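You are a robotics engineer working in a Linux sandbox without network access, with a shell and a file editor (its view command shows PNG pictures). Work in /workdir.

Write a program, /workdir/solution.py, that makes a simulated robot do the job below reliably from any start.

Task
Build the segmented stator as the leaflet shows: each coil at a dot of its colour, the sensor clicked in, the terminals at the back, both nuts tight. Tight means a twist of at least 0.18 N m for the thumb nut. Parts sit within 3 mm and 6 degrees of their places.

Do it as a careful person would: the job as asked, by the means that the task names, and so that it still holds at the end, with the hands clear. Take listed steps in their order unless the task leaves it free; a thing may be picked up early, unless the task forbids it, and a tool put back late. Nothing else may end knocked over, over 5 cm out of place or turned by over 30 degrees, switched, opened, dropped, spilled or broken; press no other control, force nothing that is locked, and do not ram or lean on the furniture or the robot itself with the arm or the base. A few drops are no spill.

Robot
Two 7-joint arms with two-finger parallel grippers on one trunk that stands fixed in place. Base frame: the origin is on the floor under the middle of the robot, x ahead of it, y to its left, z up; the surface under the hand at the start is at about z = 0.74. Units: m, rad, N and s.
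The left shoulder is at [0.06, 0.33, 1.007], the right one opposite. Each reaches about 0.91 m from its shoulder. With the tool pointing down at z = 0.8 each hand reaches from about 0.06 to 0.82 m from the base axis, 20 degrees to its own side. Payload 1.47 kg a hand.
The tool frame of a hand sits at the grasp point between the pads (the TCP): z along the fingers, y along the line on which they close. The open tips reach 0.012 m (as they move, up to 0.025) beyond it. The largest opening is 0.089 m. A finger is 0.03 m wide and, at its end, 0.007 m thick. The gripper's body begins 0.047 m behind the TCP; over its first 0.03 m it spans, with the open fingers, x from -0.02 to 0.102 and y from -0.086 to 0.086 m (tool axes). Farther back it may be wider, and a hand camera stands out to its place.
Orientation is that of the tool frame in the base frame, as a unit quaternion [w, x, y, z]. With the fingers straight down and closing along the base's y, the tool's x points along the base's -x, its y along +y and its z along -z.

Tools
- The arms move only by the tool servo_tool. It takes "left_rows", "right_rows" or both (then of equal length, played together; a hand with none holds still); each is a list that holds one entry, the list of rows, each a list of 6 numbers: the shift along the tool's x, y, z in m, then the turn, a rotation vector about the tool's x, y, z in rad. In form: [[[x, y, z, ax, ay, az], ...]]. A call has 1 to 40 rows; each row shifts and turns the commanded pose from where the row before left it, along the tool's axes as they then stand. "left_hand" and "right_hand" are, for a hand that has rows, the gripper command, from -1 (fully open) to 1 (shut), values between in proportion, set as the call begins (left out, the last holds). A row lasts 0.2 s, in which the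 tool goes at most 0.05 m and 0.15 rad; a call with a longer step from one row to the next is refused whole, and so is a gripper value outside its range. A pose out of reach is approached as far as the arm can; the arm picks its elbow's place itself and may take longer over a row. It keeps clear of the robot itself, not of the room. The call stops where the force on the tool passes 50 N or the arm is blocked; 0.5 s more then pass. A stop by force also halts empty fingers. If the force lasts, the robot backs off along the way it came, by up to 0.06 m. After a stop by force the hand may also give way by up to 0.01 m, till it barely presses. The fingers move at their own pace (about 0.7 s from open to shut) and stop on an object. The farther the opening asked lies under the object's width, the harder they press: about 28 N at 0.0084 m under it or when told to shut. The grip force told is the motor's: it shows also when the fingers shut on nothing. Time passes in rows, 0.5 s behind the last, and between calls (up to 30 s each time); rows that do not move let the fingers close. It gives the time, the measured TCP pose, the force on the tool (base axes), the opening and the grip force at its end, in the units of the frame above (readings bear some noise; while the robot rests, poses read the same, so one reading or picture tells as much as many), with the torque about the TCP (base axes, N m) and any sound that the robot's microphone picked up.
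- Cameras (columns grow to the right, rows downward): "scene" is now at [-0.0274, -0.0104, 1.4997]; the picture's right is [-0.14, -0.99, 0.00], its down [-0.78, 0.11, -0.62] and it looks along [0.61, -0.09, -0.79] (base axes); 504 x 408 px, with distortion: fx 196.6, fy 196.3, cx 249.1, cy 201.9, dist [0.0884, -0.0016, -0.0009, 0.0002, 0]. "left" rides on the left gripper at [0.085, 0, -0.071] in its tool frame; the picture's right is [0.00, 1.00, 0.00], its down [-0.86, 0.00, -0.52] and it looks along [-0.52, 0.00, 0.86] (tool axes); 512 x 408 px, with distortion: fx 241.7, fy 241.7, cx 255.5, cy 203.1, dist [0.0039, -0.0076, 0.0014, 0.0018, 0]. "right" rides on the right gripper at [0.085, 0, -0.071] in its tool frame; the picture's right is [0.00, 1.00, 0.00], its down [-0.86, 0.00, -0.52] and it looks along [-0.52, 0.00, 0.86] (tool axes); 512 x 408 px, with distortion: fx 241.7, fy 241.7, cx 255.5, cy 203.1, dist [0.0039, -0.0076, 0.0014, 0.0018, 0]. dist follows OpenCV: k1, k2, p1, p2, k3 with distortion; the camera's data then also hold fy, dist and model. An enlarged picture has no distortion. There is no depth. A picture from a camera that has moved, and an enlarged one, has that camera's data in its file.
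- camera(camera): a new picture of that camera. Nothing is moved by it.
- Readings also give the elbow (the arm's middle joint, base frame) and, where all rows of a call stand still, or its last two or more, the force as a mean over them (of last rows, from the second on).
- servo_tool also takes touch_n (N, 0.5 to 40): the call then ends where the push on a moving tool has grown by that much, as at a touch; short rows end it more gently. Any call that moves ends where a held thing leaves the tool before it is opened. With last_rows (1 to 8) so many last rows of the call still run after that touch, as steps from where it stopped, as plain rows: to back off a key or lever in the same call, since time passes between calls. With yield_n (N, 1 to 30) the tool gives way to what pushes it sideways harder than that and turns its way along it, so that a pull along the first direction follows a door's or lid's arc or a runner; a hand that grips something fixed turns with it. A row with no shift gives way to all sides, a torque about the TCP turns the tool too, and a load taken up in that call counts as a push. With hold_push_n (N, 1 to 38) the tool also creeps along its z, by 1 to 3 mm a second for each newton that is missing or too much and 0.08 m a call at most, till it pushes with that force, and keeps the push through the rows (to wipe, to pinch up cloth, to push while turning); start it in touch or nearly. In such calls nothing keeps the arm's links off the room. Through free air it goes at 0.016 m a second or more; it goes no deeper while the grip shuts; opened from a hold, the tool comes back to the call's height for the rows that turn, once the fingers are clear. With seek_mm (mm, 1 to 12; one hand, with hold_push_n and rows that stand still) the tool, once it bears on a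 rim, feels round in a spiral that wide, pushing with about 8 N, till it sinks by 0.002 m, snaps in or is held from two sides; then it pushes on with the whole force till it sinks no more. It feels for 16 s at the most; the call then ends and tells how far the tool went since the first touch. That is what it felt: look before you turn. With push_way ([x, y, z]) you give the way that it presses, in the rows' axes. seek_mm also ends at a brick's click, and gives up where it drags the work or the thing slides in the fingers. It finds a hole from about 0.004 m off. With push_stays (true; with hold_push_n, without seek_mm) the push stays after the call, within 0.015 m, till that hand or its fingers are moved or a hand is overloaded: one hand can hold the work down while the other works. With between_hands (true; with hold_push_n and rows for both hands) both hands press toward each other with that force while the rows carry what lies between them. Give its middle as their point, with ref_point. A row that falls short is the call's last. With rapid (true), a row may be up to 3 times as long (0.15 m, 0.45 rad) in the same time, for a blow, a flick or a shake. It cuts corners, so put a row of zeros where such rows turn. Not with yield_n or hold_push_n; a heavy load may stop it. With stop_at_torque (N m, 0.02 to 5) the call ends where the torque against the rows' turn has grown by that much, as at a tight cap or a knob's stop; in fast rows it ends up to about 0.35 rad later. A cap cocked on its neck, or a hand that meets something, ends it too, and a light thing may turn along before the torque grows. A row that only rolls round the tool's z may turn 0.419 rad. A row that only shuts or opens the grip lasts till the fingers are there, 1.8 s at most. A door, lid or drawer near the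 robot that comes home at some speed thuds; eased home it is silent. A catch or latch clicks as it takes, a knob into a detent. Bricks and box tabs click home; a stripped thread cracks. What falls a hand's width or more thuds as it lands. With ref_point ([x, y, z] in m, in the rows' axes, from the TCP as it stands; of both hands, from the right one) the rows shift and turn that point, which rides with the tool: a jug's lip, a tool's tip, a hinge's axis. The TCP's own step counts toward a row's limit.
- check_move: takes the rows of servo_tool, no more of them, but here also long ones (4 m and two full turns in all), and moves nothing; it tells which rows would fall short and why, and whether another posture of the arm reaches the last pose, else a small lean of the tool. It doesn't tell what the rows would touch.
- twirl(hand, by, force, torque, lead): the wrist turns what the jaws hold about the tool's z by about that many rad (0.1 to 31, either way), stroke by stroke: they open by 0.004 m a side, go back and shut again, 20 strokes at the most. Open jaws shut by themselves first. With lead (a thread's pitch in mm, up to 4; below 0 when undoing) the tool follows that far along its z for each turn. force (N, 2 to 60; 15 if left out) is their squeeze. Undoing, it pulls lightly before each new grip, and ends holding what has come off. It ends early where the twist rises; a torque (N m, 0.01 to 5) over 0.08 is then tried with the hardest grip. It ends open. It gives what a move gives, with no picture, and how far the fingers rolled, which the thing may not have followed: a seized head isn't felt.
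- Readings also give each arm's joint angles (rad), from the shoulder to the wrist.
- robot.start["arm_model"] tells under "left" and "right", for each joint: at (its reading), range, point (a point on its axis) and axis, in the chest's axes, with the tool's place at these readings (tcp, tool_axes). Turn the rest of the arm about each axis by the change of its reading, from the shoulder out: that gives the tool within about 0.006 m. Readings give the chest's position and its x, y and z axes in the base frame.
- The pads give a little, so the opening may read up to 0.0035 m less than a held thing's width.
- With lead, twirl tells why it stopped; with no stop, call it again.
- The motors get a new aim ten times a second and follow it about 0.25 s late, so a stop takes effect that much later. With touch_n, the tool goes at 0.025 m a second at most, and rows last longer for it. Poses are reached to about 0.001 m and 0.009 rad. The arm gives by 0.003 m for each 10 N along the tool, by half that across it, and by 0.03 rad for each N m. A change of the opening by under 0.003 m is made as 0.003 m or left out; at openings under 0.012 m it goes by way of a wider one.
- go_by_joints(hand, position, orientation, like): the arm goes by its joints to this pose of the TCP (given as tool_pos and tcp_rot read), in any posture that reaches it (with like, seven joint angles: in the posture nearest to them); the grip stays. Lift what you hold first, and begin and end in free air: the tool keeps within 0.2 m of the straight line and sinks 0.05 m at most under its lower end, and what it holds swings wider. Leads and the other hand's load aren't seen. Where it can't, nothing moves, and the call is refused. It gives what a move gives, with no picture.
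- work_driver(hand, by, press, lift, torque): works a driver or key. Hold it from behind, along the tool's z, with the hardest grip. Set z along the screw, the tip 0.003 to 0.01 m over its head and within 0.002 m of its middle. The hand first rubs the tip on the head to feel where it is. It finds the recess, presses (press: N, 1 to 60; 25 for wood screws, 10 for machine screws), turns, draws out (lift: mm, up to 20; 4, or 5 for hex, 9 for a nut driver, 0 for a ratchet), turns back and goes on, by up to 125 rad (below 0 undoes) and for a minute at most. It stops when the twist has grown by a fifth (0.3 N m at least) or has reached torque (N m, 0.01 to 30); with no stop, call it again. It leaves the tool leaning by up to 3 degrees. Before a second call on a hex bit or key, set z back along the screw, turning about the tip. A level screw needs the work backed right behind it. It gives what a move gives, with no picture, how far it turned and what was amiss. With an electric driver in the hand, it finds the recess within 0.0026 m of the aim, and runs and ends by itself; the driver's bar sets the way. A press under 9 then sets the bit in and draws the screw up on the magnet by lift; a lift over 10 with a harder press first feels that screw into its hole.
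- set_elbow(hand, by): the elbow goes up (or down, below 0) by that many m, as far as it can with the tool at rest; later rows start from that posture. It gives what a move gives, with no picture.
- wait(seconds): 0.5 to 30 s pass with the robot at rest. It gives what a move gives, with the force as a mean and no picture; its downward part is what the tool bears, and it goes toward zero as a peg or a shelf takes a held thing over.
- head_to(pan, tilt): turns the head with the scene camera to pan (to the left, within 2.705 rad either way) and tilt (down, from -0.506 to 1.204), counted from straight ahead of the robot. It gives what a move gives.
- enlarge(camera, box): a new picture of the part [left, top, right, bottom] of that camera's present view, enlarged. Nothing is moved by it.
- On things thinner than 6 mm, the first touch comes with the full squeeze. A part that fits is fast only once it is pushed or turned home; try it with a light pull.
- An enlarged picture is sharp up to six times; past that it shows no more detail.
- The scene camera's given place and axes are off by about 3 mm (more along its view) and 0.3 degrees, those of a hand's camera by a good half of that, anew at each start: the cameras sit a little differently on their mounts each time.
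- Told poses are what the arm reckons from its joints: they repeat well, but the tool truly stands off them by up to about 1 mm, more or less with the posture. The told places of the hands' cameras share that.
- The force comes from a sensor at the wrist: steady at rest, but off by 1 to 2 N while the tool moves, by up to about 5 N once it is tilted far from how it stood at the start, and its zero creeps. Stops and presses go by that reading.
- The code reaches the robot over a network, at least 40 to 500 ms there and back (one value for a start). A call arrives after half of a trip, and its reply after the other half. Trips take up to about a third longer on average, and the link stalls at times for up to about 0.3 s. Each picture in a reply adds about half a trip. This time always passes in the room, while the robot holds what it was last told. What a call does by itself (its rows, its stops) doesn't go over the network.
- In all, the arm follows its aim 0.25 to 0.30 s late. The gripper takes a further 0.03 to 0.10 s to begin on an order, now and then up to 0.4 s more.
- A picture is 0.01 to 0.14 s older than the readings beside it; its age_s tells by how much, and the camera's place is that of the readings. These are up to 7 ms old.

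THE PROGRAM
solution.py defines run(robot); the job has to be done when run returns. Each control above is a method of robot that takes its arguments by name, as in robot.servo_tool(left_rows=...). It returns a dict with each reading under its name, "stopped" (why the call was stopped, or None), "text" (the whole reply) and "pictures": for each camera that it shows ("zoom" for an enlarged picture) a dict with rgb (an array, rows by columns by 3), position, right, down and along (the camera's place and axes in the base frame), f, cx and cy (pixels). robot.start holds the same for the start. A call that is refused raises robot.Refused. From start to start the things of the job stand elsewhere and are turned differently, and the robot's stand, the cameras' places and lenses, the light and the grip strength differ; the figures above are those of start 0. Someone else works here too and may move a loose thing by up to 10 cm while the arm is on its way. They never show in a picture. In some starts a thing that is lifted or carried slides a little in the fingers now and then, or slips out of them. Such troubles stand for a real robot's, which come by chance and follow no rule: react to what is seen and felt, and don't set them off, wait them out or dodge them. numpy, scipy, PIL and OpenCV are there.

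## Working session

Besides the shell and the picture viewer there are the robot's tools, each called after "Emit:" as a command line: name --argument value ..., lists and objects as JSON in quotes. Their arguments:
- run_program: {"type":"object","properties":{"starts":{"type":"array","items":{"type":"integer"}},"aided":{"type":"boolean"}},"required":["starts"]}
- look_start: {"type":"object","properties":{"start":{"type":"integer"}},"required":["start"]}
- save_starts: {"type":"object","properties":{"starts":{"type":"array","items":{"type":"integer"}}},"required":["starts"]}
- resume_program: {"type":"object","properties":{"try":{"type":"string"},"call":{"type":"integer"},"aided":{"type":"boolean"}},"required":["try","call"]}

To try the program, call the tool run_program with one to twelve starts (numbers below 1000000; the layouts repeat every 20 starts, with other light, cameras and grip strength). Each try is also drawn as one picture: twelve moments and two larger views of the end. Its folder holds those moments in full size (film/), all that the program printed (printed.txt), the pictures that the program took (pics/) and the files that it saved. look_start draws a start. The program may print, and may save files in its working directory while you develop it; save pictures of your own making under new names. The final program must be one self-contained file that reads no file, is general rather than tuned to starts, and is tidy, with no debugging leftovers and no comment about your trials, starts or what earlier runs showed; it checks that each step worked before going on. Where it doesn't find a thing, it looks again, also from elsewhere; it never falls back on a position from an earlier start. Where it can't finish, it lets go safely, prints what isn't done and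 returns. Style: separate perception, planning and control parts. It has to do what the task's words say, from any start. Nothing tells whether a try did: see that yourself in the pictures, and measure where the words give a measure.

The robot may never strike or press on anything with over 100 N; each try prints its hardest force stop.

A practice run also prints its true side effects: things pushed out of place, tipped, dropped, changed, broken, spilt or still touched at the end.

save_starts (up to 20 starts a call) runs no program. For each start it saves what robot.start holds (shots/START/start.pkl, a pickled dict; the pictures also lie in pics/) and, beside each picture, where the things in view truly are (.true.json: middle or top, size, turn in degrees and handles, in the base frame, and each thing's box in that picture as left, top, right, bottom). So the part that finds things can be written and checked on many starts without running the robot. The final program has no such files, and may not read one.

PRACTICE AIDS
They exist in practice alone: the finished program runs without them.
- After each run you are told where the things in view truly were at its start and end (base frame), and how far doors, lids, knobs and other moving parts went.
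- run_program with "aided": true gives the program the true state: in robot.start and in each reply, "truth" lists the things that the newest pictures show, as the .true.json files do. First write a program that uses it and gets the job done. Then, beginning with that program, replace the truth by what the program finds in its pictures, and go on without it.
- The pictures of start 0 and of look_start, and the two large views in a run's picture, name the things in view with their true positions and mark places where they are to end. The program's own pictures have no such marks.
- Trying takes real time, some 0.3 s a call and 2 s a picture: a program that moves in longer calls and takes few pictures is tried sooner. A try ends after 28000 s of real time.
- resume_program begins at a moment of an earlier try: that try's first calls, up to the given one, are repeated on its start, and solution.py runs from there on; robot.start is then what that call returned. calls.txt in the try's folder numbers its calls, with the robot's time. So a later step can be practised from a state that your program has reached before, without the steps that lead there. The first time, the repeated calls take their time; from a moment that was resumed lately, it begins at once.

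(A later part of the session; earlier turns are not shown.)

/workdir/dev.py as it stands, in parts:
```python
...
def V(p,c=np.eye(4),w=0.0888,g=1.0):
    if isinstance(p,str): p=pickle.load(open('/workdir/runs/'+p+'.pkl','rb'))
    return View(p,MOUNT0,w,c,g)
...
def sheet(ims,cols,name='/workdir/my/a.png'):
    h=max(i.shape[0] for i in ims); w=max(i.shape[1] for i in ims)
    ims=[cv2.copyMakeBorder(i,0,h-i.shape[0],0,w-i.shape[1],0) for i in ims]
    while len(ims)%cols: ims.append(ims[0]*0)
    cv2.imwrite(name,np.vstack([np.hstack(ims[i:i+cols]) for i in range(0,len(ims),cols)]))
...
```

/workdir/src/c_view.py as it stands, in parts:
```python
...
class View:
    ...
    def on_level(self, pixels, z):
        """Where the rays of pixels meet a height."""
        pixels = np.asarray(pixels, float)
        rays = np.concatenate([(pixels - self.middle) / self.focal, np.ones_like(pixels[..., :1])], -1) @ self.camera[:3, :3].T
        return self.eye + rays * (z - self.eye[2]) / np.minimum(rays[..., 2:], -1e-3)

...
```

```bash
cd /workdir && cat dev.py t2.py cal1.py explore4.py
```

```text
import glob,pickle,time,json,sys
exec(''.join(open(f).read() for f in sorted(glob.glob('/workdir/src/*.py'))))
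np.set_printoptions(precision=4, suppress=True, linewidth=170)
_s=pickle.load(open('/workdir/shots/0/start.pkl','rb'))
MOUNT0=inv(pose(_s['right_tool_pos'],DOWN[:3,:3]))@camera_pose(_s['pictures']['right'])
eR=np.load('/workdir/my/eR.npy'); eL=np.load('/workdir/my/eL.npy')
CR=pose(eR[5:8],eR[8:11]); CL=pose(eL[5:8],eL[8:11]); H0=level(eR[:3],eR[3])
def V(p,c=np.eye(4),w=0.0888,g=1.0):
    if isinstance(p,str): p=pickle.load(open('/workdir/runs/'+p+'.pkl','rb'))
    return View(p,MOUNT0,w,c,g)
def draw(v,items,scale=1.5,crop=None,creases=False):
    """items: (shape,frame) or point arrays"""
    im=cv2.resize(np.clip(v.rgb[...,::-1],0,255).astype(np.uint8),None,fx=scale,fy=scale,interpolation=cv2.INTER_CUBIC)
    allp=[]
    for it in items:
        px=outline(v,it[0],it[1],creases)[1] if isinstance(it,tuple) else v.project(np.atleast_2d(it))
        for u in px: cv2.circle(im,tuple(np.round(((u+0.5)*scale-0.5)*16).astype(int).tolist()),12,(0,255,0),-1,cv2.LINE_AA,4)
        allp.append(px)
    if crop:
        c=((np.vstack(allp).min(0)+np.vstack(allp).max(0))/2+0.5)*scale if len(allp) and len(np.vstack(allp)) else np.array(im.shape[1::-1])/2
        im=cv2.getRectSubPix(im,(crop,crop),tuple(np.round(c).tolist()))
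    return im
def sheet(ims,cols,name='/workdir/my/a.png'):
    h=max(i.shape[0] for i in ims); w=max(i.shape[1] for i in ims)
    ims=[cv2.copyMakeBorder(i,0,h-i.shape[0],0,w-i.shape[1],0) for i in ims]
    while len(ims)%cols: ims.append(ims[0]*0)
    cv2.imwrite(name,np.vstack([np.hstack(ims[i:i+cols]) for i in range(0,len(ims),cols)]))
def show(f): return (f.frame[:3,3]*1000).round(2).tolist(), 'yaw %.1f tilt %.1f'%(yaw_of(f.frame)/DEG,tilt_of(f.frame)/DEG), round(f.support,2), f.count
from dev import *
from scipy.optimize import minimize
def dims(build,x0,groups,iters=8):
    """groups: (views,paint,frame)"""
    x=np.array(x0,float); frames=[g[2] for g in groups]
    for it in range(iters):
        sh=build(x); sh2=[build(x+1e-2*np.eye(len(x))[i]) for i in range(len(x))]
        A=[];b=[];W=[]
        for gi,(vs,paint,_) in enumerate(groups):
            fr=frames[gi]=refine(vs,sh,paint,frames[gi],[0.003]*3+[0.1]*3,2*MM).frame
            for v in vs:
                pl,px,ac=outline(v,sh,fr,paint not in PAINTS); size=v.pixel_size(fr[:3,3]); span=max(3,(1.5 if it<iters-3 else 0.6)*MM/size)
                gap,sp=find_edges(v,paint,px,ac,span)
                J=np.zeros((len(px),len(x)+6*len(groups)))
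                from scipy.spatial import cKDTree
                for i,s2 in enumerate(sh2):
                    p2=s2.edges[cKDTree(s2.edges[:,:3]).query(pl)[1],:3]
                    J[:,i]=np.sum((v.project(carry(fr,p2))-px)*ac,1)/1e-2*(norm(p2-pl,axis=1)<5e-5)
                for k in range(6):
                    d=np.zeros(6); d[k]=1e-5
                    J[:,len(x)+6*gi+k]=np.sum((v.project(carry(fr@pose(d[:3],d[3:]),pl))-px)*ac,1)/1e-5*(1e-3 if k<3 else 1e-2)
                A.append(J); b.append(gap); W.append((sp>5)/(1+(gap/(0.35*span))**2)**2)
        A=np.vstack(A);b=np.concatenate(b);W=np.concatenate(W)
        H=A.T*W@A+np.eye(A.shape[1])*0.5
        x+=np.linalg.solve(H,A.T@(W*b))[:len(x)]
    print(x.round(2),'sd',np.sqrt(np.diag(np.linalg.inv(H)))[:len(x)].round(2)*0.5,'med gap',np.median(np.abs(b)).round(2))
    return build(x),frames
if __name__=='__main__':
    ims=[]
    def sen(x): return Shape().solid(lathe((x[0]-x[3],-x[1]),(x[0],-x[1]+x[3]),(x[0],x[1]-x[2]),(x[0]-x[2],x[1]))*MM,1.2*MM)
    vs=[V('005_start0/s0',CR),V('005_start0/s1',CR),V('004_start0/nuts',CR)]
    c=vs[0].on_level([403,250],0.747); d=vs[0].on_level([480,290],0.747)-c
    sh,fr=dims(sen,[7,10.5,1,0.5],[(vs,'green',level(c,np.arctan2(d[1],d[0]))@spin(y=-np.pi/2))]); print(fr[0][:3,3],tilt_of(fr[0])/DEG)
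    ims.append(draw(vs[2],[(sh,fr[0])]+[carry(fr[0],circle(0.0018,-z*MM,8)) for z in (26,)],4,400)); ims.append(draw(vs[1],[(sh,fr[0])],2,400))
    def nut(x): return Shape().solid(lathe((x[0],-x[1]),(x[0],x[1]),count=48)*MM,1.2*MM).wall(circle(x[2]*MM,0,20),None,x[1]*MM,True)
    vs=[V('005_start0/n0',CR),V('005_start0/n1',CR),V('004_start0/nuts',CR)]
    c=vs[0].on_level([463,202],0.762); c2=vs[2].on_level([412,270],0.757)
    sh,fr=dims(nut,[13,6,3.2],[(vs,'brass',level(c-[0,0,0.006]))]); print(fr[0][:3,3],tilt_of(fr[0])/DEG)
    ims.append(draw(vs[1],[(sh,fr[0])],2.3,400))
    for k,uv in ((4,(190,337)),(6,(149,218)),(17,(113,72)),(17,(148,364))):
        p=pickle.load(open(f'data/s{k}.pkl','rb'))['front']; ims.append(cv2.resize(cv2.getRectSubPix(p['rgb'][...,::-1].copy(),(64,64),uv),(400,400),interpolation=cv2.INTER_CUBIC))
    def coil(x):
        shoe = mirrored([(-x[0], x[1]), (-10.0, x[1]+0.45)]); shoe_top = mirrored([(-x[0]+0.6, x[1]-0.45), (-10.2, x[1]-0.2)])
        yoke = mirrored([(4.8, x[2]), (x[0]-1.8, x[3]), (x[0]-0.45, 6.5), (x[0], 0)])
        yoke_top = mirrored([(5.3, x[2]-0.5), (x[0]-2.2, x[3]-0.7), (x[0]-1.1, 6.3), (x[0]-0.7, 0)])
        s=Shape()
        for end in (1,-1):
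            for wide,top in ((shoe,shoe_top),(yoke,yoke_top)):
                s.solid(np.vstack([prism(wide,x[4]*end,(26-x[5])*end),prism(top,26*end)])*MM,1.2*MM)
        s.solid(prism(mirrored([(-10,x[6]-0.3),(x[7],x[6])]),-x[8],x[8])*MM,1.5*MM)
        s.solid(prism(mirrored([(x[9],x[10]),(4.8,x[10]+0.3)]),-x[8],x[8])*MM,1.5*MM)
        s.solid(prism(mirrored([(-6.4,5.3),(1.4,7.3)]),-x[11],x[11])*MM,1.2*MM)
        for o,h in ((shoe,x[4]),(yoke,x[4]),(mirrored([(-8.6,6.2),(3.6,9.2)]),24)): s.solid(prism(o,-h,h)*MM)
        return s
    c0,c1,c2,c3,cc=[V('005_start0/c%d'%i,CL) for i in range(4)]+[V('004_start0/coils',CL)]
    G=[([c0,c1,cc],'yellow',level((0.4925,0.2168,0.769),0.05)),([c2],'yellow',level((0.493,0.275,0.769),0.0)),([c3],'red',level((0.437,0.334,0.769),0.0)),([cc],'red',level((0.437,0.16,0.769),0.157)),([cc],'yellow',level((0.493,0.159,0.769),0.1))]
    sh,fr=dims(coil,[11.8,6.05,11.45,12.8,19,0.8,6.8,-8.6,25.5,3.7,10.2,25.8],G); print([f[:3,3] for f in fr])
    ims+=[draw(c1,[(sh,fr[0])],1.5,400),draw(c2,[(sh,fr[1])],1.2,400),draw(cc,[(sh,fr[3])],3,400)]
    def ring(x):
        s=Shape()
        s.wall(circle(x[0]*MM,0,80),-x[4]*MM,0).wall(circle(x[1]*MM,0,60),-x[4]*MM,0,True)
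        for side in (-1,1):
            c=(0,side*x[2]*MM); s.wall(circle(x[3]*MM,0,26,c,side*np.pi/2-2,side*np.pi/2+2),-x[4]*MM,0); s.wall(circle(x[5]*MM,0,16,c),-x[4]*MM,0,True)
        return s
    for c,p,T in (('r','red',level((0.4896,-0.4102,0.759),-38.6*DEG)),('y','yellow',level((0.673,-0.208,0.759),5*DEG)),('k','black',level((0.514,-0.223,0.759),5*DEG))):
        sh,fr=dims(ring,[55,37.75,65.5,9.3,5,4],[([V('005_start0/%s0'%c,CR),V('005_start0/%s1'%c,CR)],p,T)]); print(fr[0][:3,3])
    sheet(ims,5)
from meas import *
D6='runs/006_start0/'
def dots(p):
    hsv=cv2.cvtColor(p['rgb'],cv2.COLOR_RGB2HSV)
    m=((hsv[...,1]>100)&(hsv[...,2]>70)).astype(np.uint8)
    k,lab,st,c=cv2.connectedComponentsWithStats(m)
    cs=np.array([c[i] for i in range(1,k) if 40<st[i][4]<500 and st[i][1]+st[i][3]<408 and st[i][4]>0.65*st[i][2]*st[i][3]])
    P=onz(p,cs,0.788)-[0.644,-0.009,0]
    ok=abs(np.hypot(P[:,0],P[:,1])-0.0555)<0.008
    an=np.degrees(np.arctan2(P[:,1],P[:,0]))
    return [(p,c,i) for c,i in zip(cs[ok],np.round((an[ok]-15)/30))]
def cal(views,fix=None):
    obs=[];vid=[]
    for j,p in enumerate(views): o=dots(p); obs+=o; vid+=[j]*len(o)
    idx=np.array([o[2] for o in obs]); vid=np.array(vid)
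    def res(x):
        an=np.radians(15+30*idx)+x[3]
        return np.concatenate([proj(p,[x[0]+x[4]*np.cos(a),x[1]+x[4]*np.sin(a),x[2]],x[5:])[0]-c for (p,c,n),a in zip(obs,an)]+[x[5:8]/0.003*0.3,x[8:]/0.003*0.3]+([[(x[4]-fix)*1e6]] if fix else []))
    r=least_squares(res,np.r_[0.644,-0.009,0.788,0,0.055,np.zeros(6)],loss='soft_l1'); print(r.x*1000,len(obs),r.fun.std())
    R=r.fun[:2*len(obs)].reshape(-1,2)
    print([R[vid==j].mean(0).round(2).tolist() for j in range(len(views))])
    return r.x
if __name__=='__main__':
    x=cal([L('hr%d'%i,D6) for i in range(8)]); np.save('my/eR.npy',x)
    x=cal([L('hr%d'%i,D6) for i in range(8)]+[L(n) for n in ['h0','h1','h2','h3','h5']]); np.save('my/eR.npy',x)
    x=cal([L('hl%d'%i,D6) for i in range(5)],x[4]); np.save('my/eL.npy',x)
import pickle
HS={0:(645,-10),1:(440,-111),2:(590,-11),3:(541,-62),4:(589,-9),5:(544,-62),6:(543,-158),7:(490,-11),8:(442,-212),9:(494,-110),10:(642,-159),11:(443,-164),12:(540,-208),13:(491,-112),14:(488,-209),15:(493,-108),16:(592,-61),17:(593,-60),18:(489,-162),19:(589,-60)}
def box_for(p,pts):
    R=np.array([p['right'],p['down'],p['along']]); d=(np.array(pts)-p['position'])@R.T
    K=np.array([[p['f'],0,p['cx']],[0,p.get('fy',p['f']),p['cy']],[0,0,1]])
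    uv=cv2.projectPoints(d,np.zeros(3),np.zeros(3),K,np.array(p['dist']))[0][:,0]
    h,w=p['rgb'].shape[:2]
    return [int(x) for x in np.r_[np.clip(uv.min(0),0,[w,h]),np.clip(uv.max(0),0,[w,h])]]
def run(robot):
    import os
    k=int(os.getcwd().split('start')[-1])%20
    H=np.r_[np.array(HS[k])/1000,0.788]
    L=Link(robot); r=Arm(L,'right'); l=Arm(L,'left'); out={'start':robot.start}
    truth={t['name']:t for t in robot.start['truth']}
    PR,PL=level((0.0,-0.86,1.02),0.0)@DOWN,level((0.15,0.75,1.05),-0.3)@DOWN
    r.travel(PR); l.travel(PL)
    p=robot.start['pictures']['scene']
    for i,y in enumerate((0.2,-0.2,-0.6)):
        pts=[(x,y+dy,0.76) for x in (0.2,0.85) for dy in (-0.26,0.26)]
        out['scene%d'%i]=L.call('enlarge',camera='scene',box=box_for(p,pts))['pictures']['zoom']
    def shot(a,name,t,dist,half,pitch=0.):
        off=np.array(t)-a.kinematics.shoulder; az=np.arctan2(off[1],off[0])
        for yaw,pt in [(az+s*d,pt) for pt in (pitch,0,-0.3) for d in (0.6,1.2,1.8) for s in (1,-1)]:
            R=spin(z=yaw)@DOWN@spin(y=pt)
            T=pose(np.array(t)-R[:3,:3]@(np.array([-0.517,0,0.856])*dist+[0.085,0,-0.071]),R[:3,:3])
            if a.kinematics.solve(T) is not None: break
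        else: print('no view',name); return
        try: a.travel(T)
        except Trouble as e: print(e); return
        w=min(250,241.7*half/dist)
        out[name]=L.call('enlarge',camera=a.name,box=[int(255.5-w),int(203-w*0.8),int(255.5+w),int(203+w*0.8)])['pictures']['zoom']
    shot(r,'housing',H,0.25,0.11)
    shot(r,'front',H+[-0.2,0,-0.045],0.33,0.2,0.3)
    for c in ('black','red','yellow','blue'):
        if c+' bus ring' in truth: shot(r,c,truth[c+' bus ring']['centre'],0.27,0.11,0.2)
    r.travel(PR)
    shot(l,'grey',H+[0.025,0.18,-0.03],0.28,0.13,0.2)
    shot(l,'tray',H+[-0.15,0.26,0.008],0.3,0.17,0.3)
    pickle.dump(out,open('/workdir/data/s%d.pkl'%k,'wb'))
```

View /workdir/start0/pics/000_scene.png

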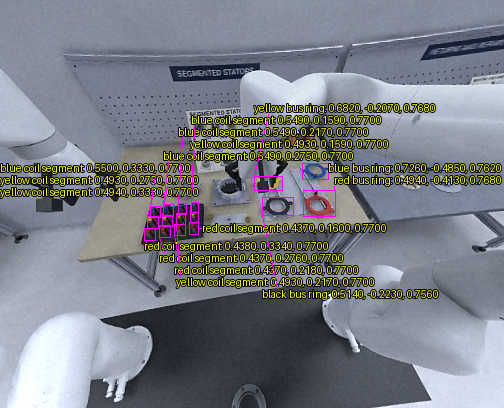

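```bash
cd /workdir && cat > t3.py <<'E'
from dev import *
for k in (4,):
    d=pickle.load(open(f'data/s{k}.pkl','rb'))
    sheet([d[n]['rgb'][...,::-1].copy() for n in ('housing','front','black','red','yellow','blue','grey','tray','scene1') if n in d],3)
print(json.dumps(json.load(open('shots/4/pics/000_scene.true.json')))[:1500])
E
python t3.py; ls shots/4 shots/4/pics
```

```text
{"time_s": 0.0, "things": [{"name": "red coil segment", "centre": [0.403, 0.376, 0.77], "size": [0.024, 0.026, 0.052], "yaw": 5.0, "tilt": 0, "foot_top_z": [0.744, 0.796], "box": [132, 231, 145, 242]}, {"name": "red coil segment", "centre": [0.407, 0.318, 0.77], "size": [0.024, 0.026, 0.052], "yaw": 8.0, "tilt": 0, "foot_top_z": [0.744, 0.796], "box": [147, 227, 159, 239]}, {"name": "yellow coil segment", "centre": [0.458, 0.381, 0.77], "size": [0.024, 0.026, 0.052], "yaw": 2.0, "tilt": 0, "foot_top_z": [0.744, 0.796], "box": [133, 220, 146, 230]}, {"name": "yellow coil segment", "centre": [0.463, 0.323, 0.77], "size": [0.024, 0.026, 0.052], "yaw": 5.0, "tilt": 0, "foot_top_z": [0.744, 0.796], "box": [148, 216, 159, 227]}, {"name": "blue coil segment", "centre": [0.514, 0.386, 0.77], "size": [0.024, 0.026, 0.052], "yaw": -1.0, "tilt": 0, "foot_top_z": [0.744, 0.796], "box": [134, 209, 146, 220]}, {"name": "blue coil segment", "centre": [0.519, 0.328, 0.77], "size": [0.024, 0.026, 0.052], "yaw": 2.0, "tilt": 0, "foot_top_z": [0.744, 0.796], "box": [149, 206, 159, 217]}, {"name": "red coil segment", "centre": [0.412, 0.261, 0.77], "size": [0.024, 0.026, 0.052], "yaw": 11.0, "tilt": 0, "foot_top_z": [0.744, 0.796], "box": [162, 224, 173, 235]}, {"name": "red coil segment", "centre": [0.417, 0.203, 0.77], "size": [0.024, 0.026, 0.052], "yaw": 14.0, "tilt": 0, "foot_top_z": [0.744, 0.796], "box":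 [176, 220, 186, 231]}, {"name": "yellow coil segment", "centre": [0.468, 0.265, 0.77]
shots/4:
pics
start.pkl

shots/4/pics:
000_left.json
000_left.png
000_left.true.json
000_right.json
000_right.png
000_right.true.json
000_scene.json
000_scene.png
000_scene.true.json
```

View /workdir/my/a.png

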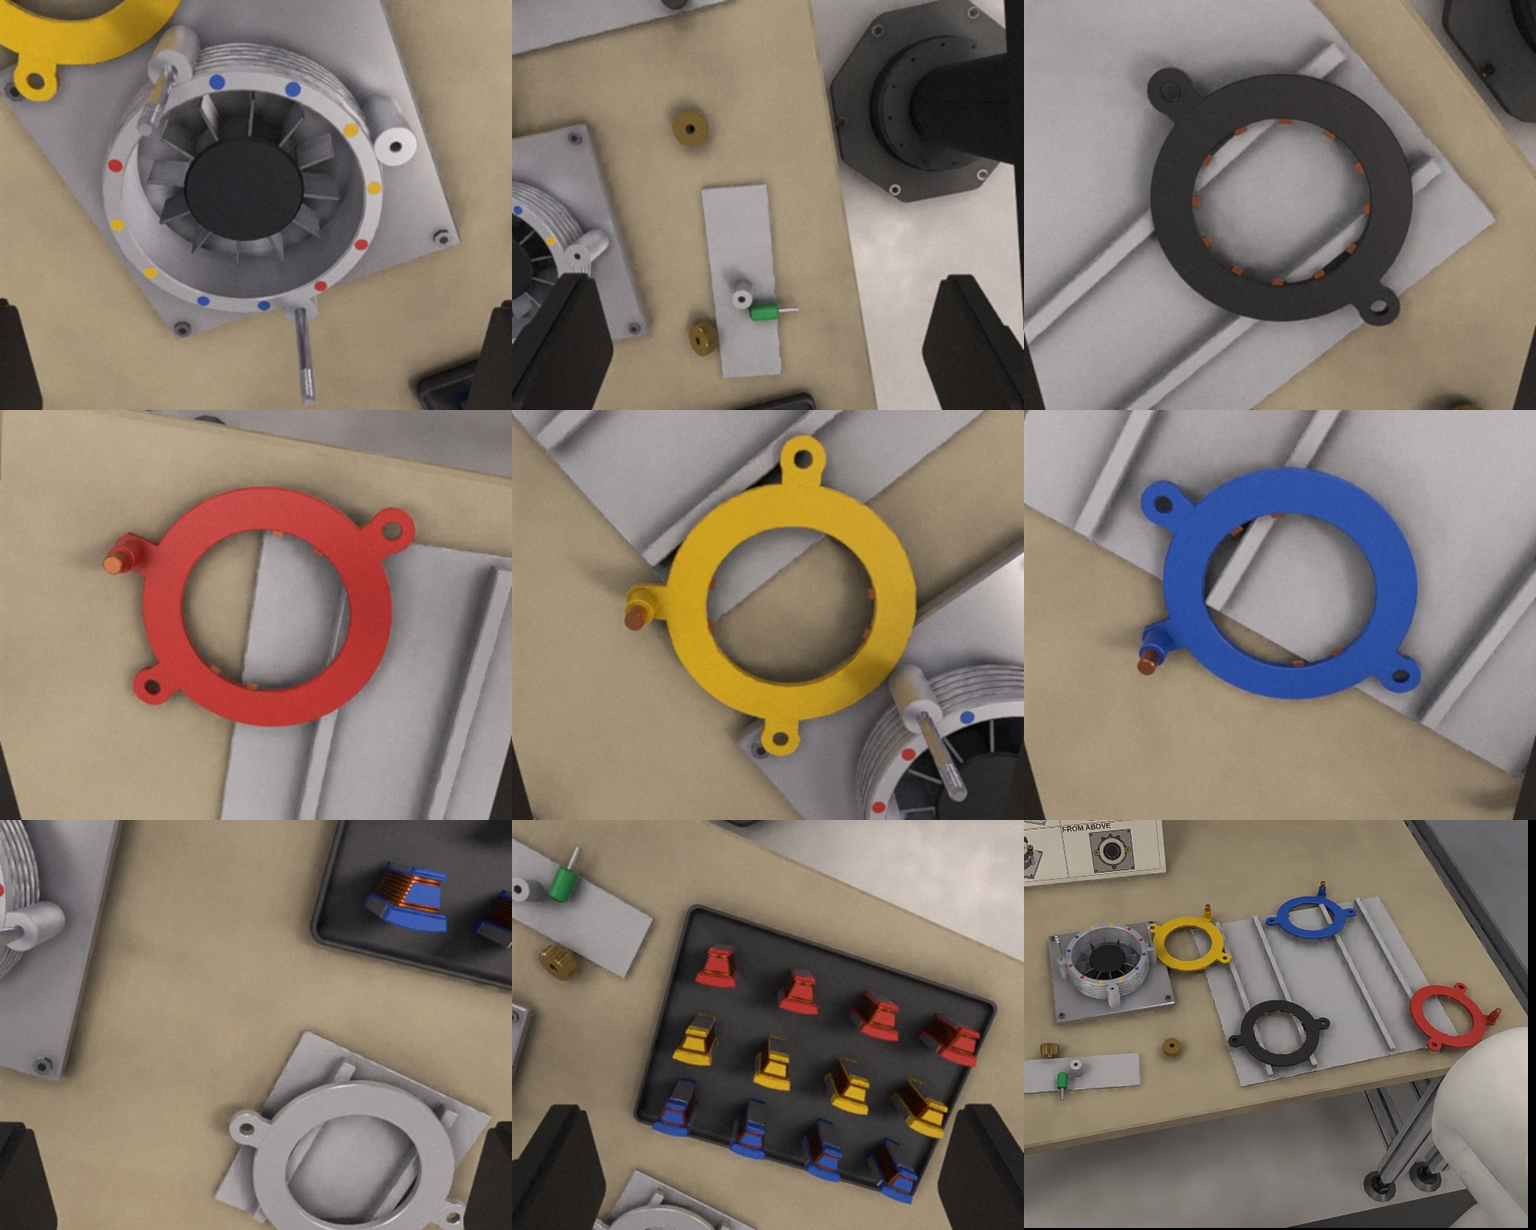

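```bash
cd /workdir && cat > t3.py <<'E'
from dev import *
ims=[pickle.load(open('runs/005_start0/%s.pkl'%n,'rb'))['rgb'][...,::-1].copy() for n in ('c1','c2','c3','n0','n1','s0')]
sheet(ims,3)
for k in (0,1,10,8):
    d=pickle.load(open(f'data/s{k}.pkl','rb')); v=V(d['scene1'])
    print(k, v.eye)
d=pickle.load(open(f'data/s4.pkl','rb')); v=V(d['scene1']); print(v.on_level([[0,62],[142,57]],0.74))
E
python t3.py
```

```text
0 [-0.0275 -0.0104  1.4997]
1 [-0.037  -0.0224  1.4918]
10 [-0.0304 -0.022   1.4992]
8 [-0.0436 -0.0317  1.4893]
[[ 0.8264  0.1132  0.74  ]
 [ 0.7886 -0.1329  0.74  ]]
```

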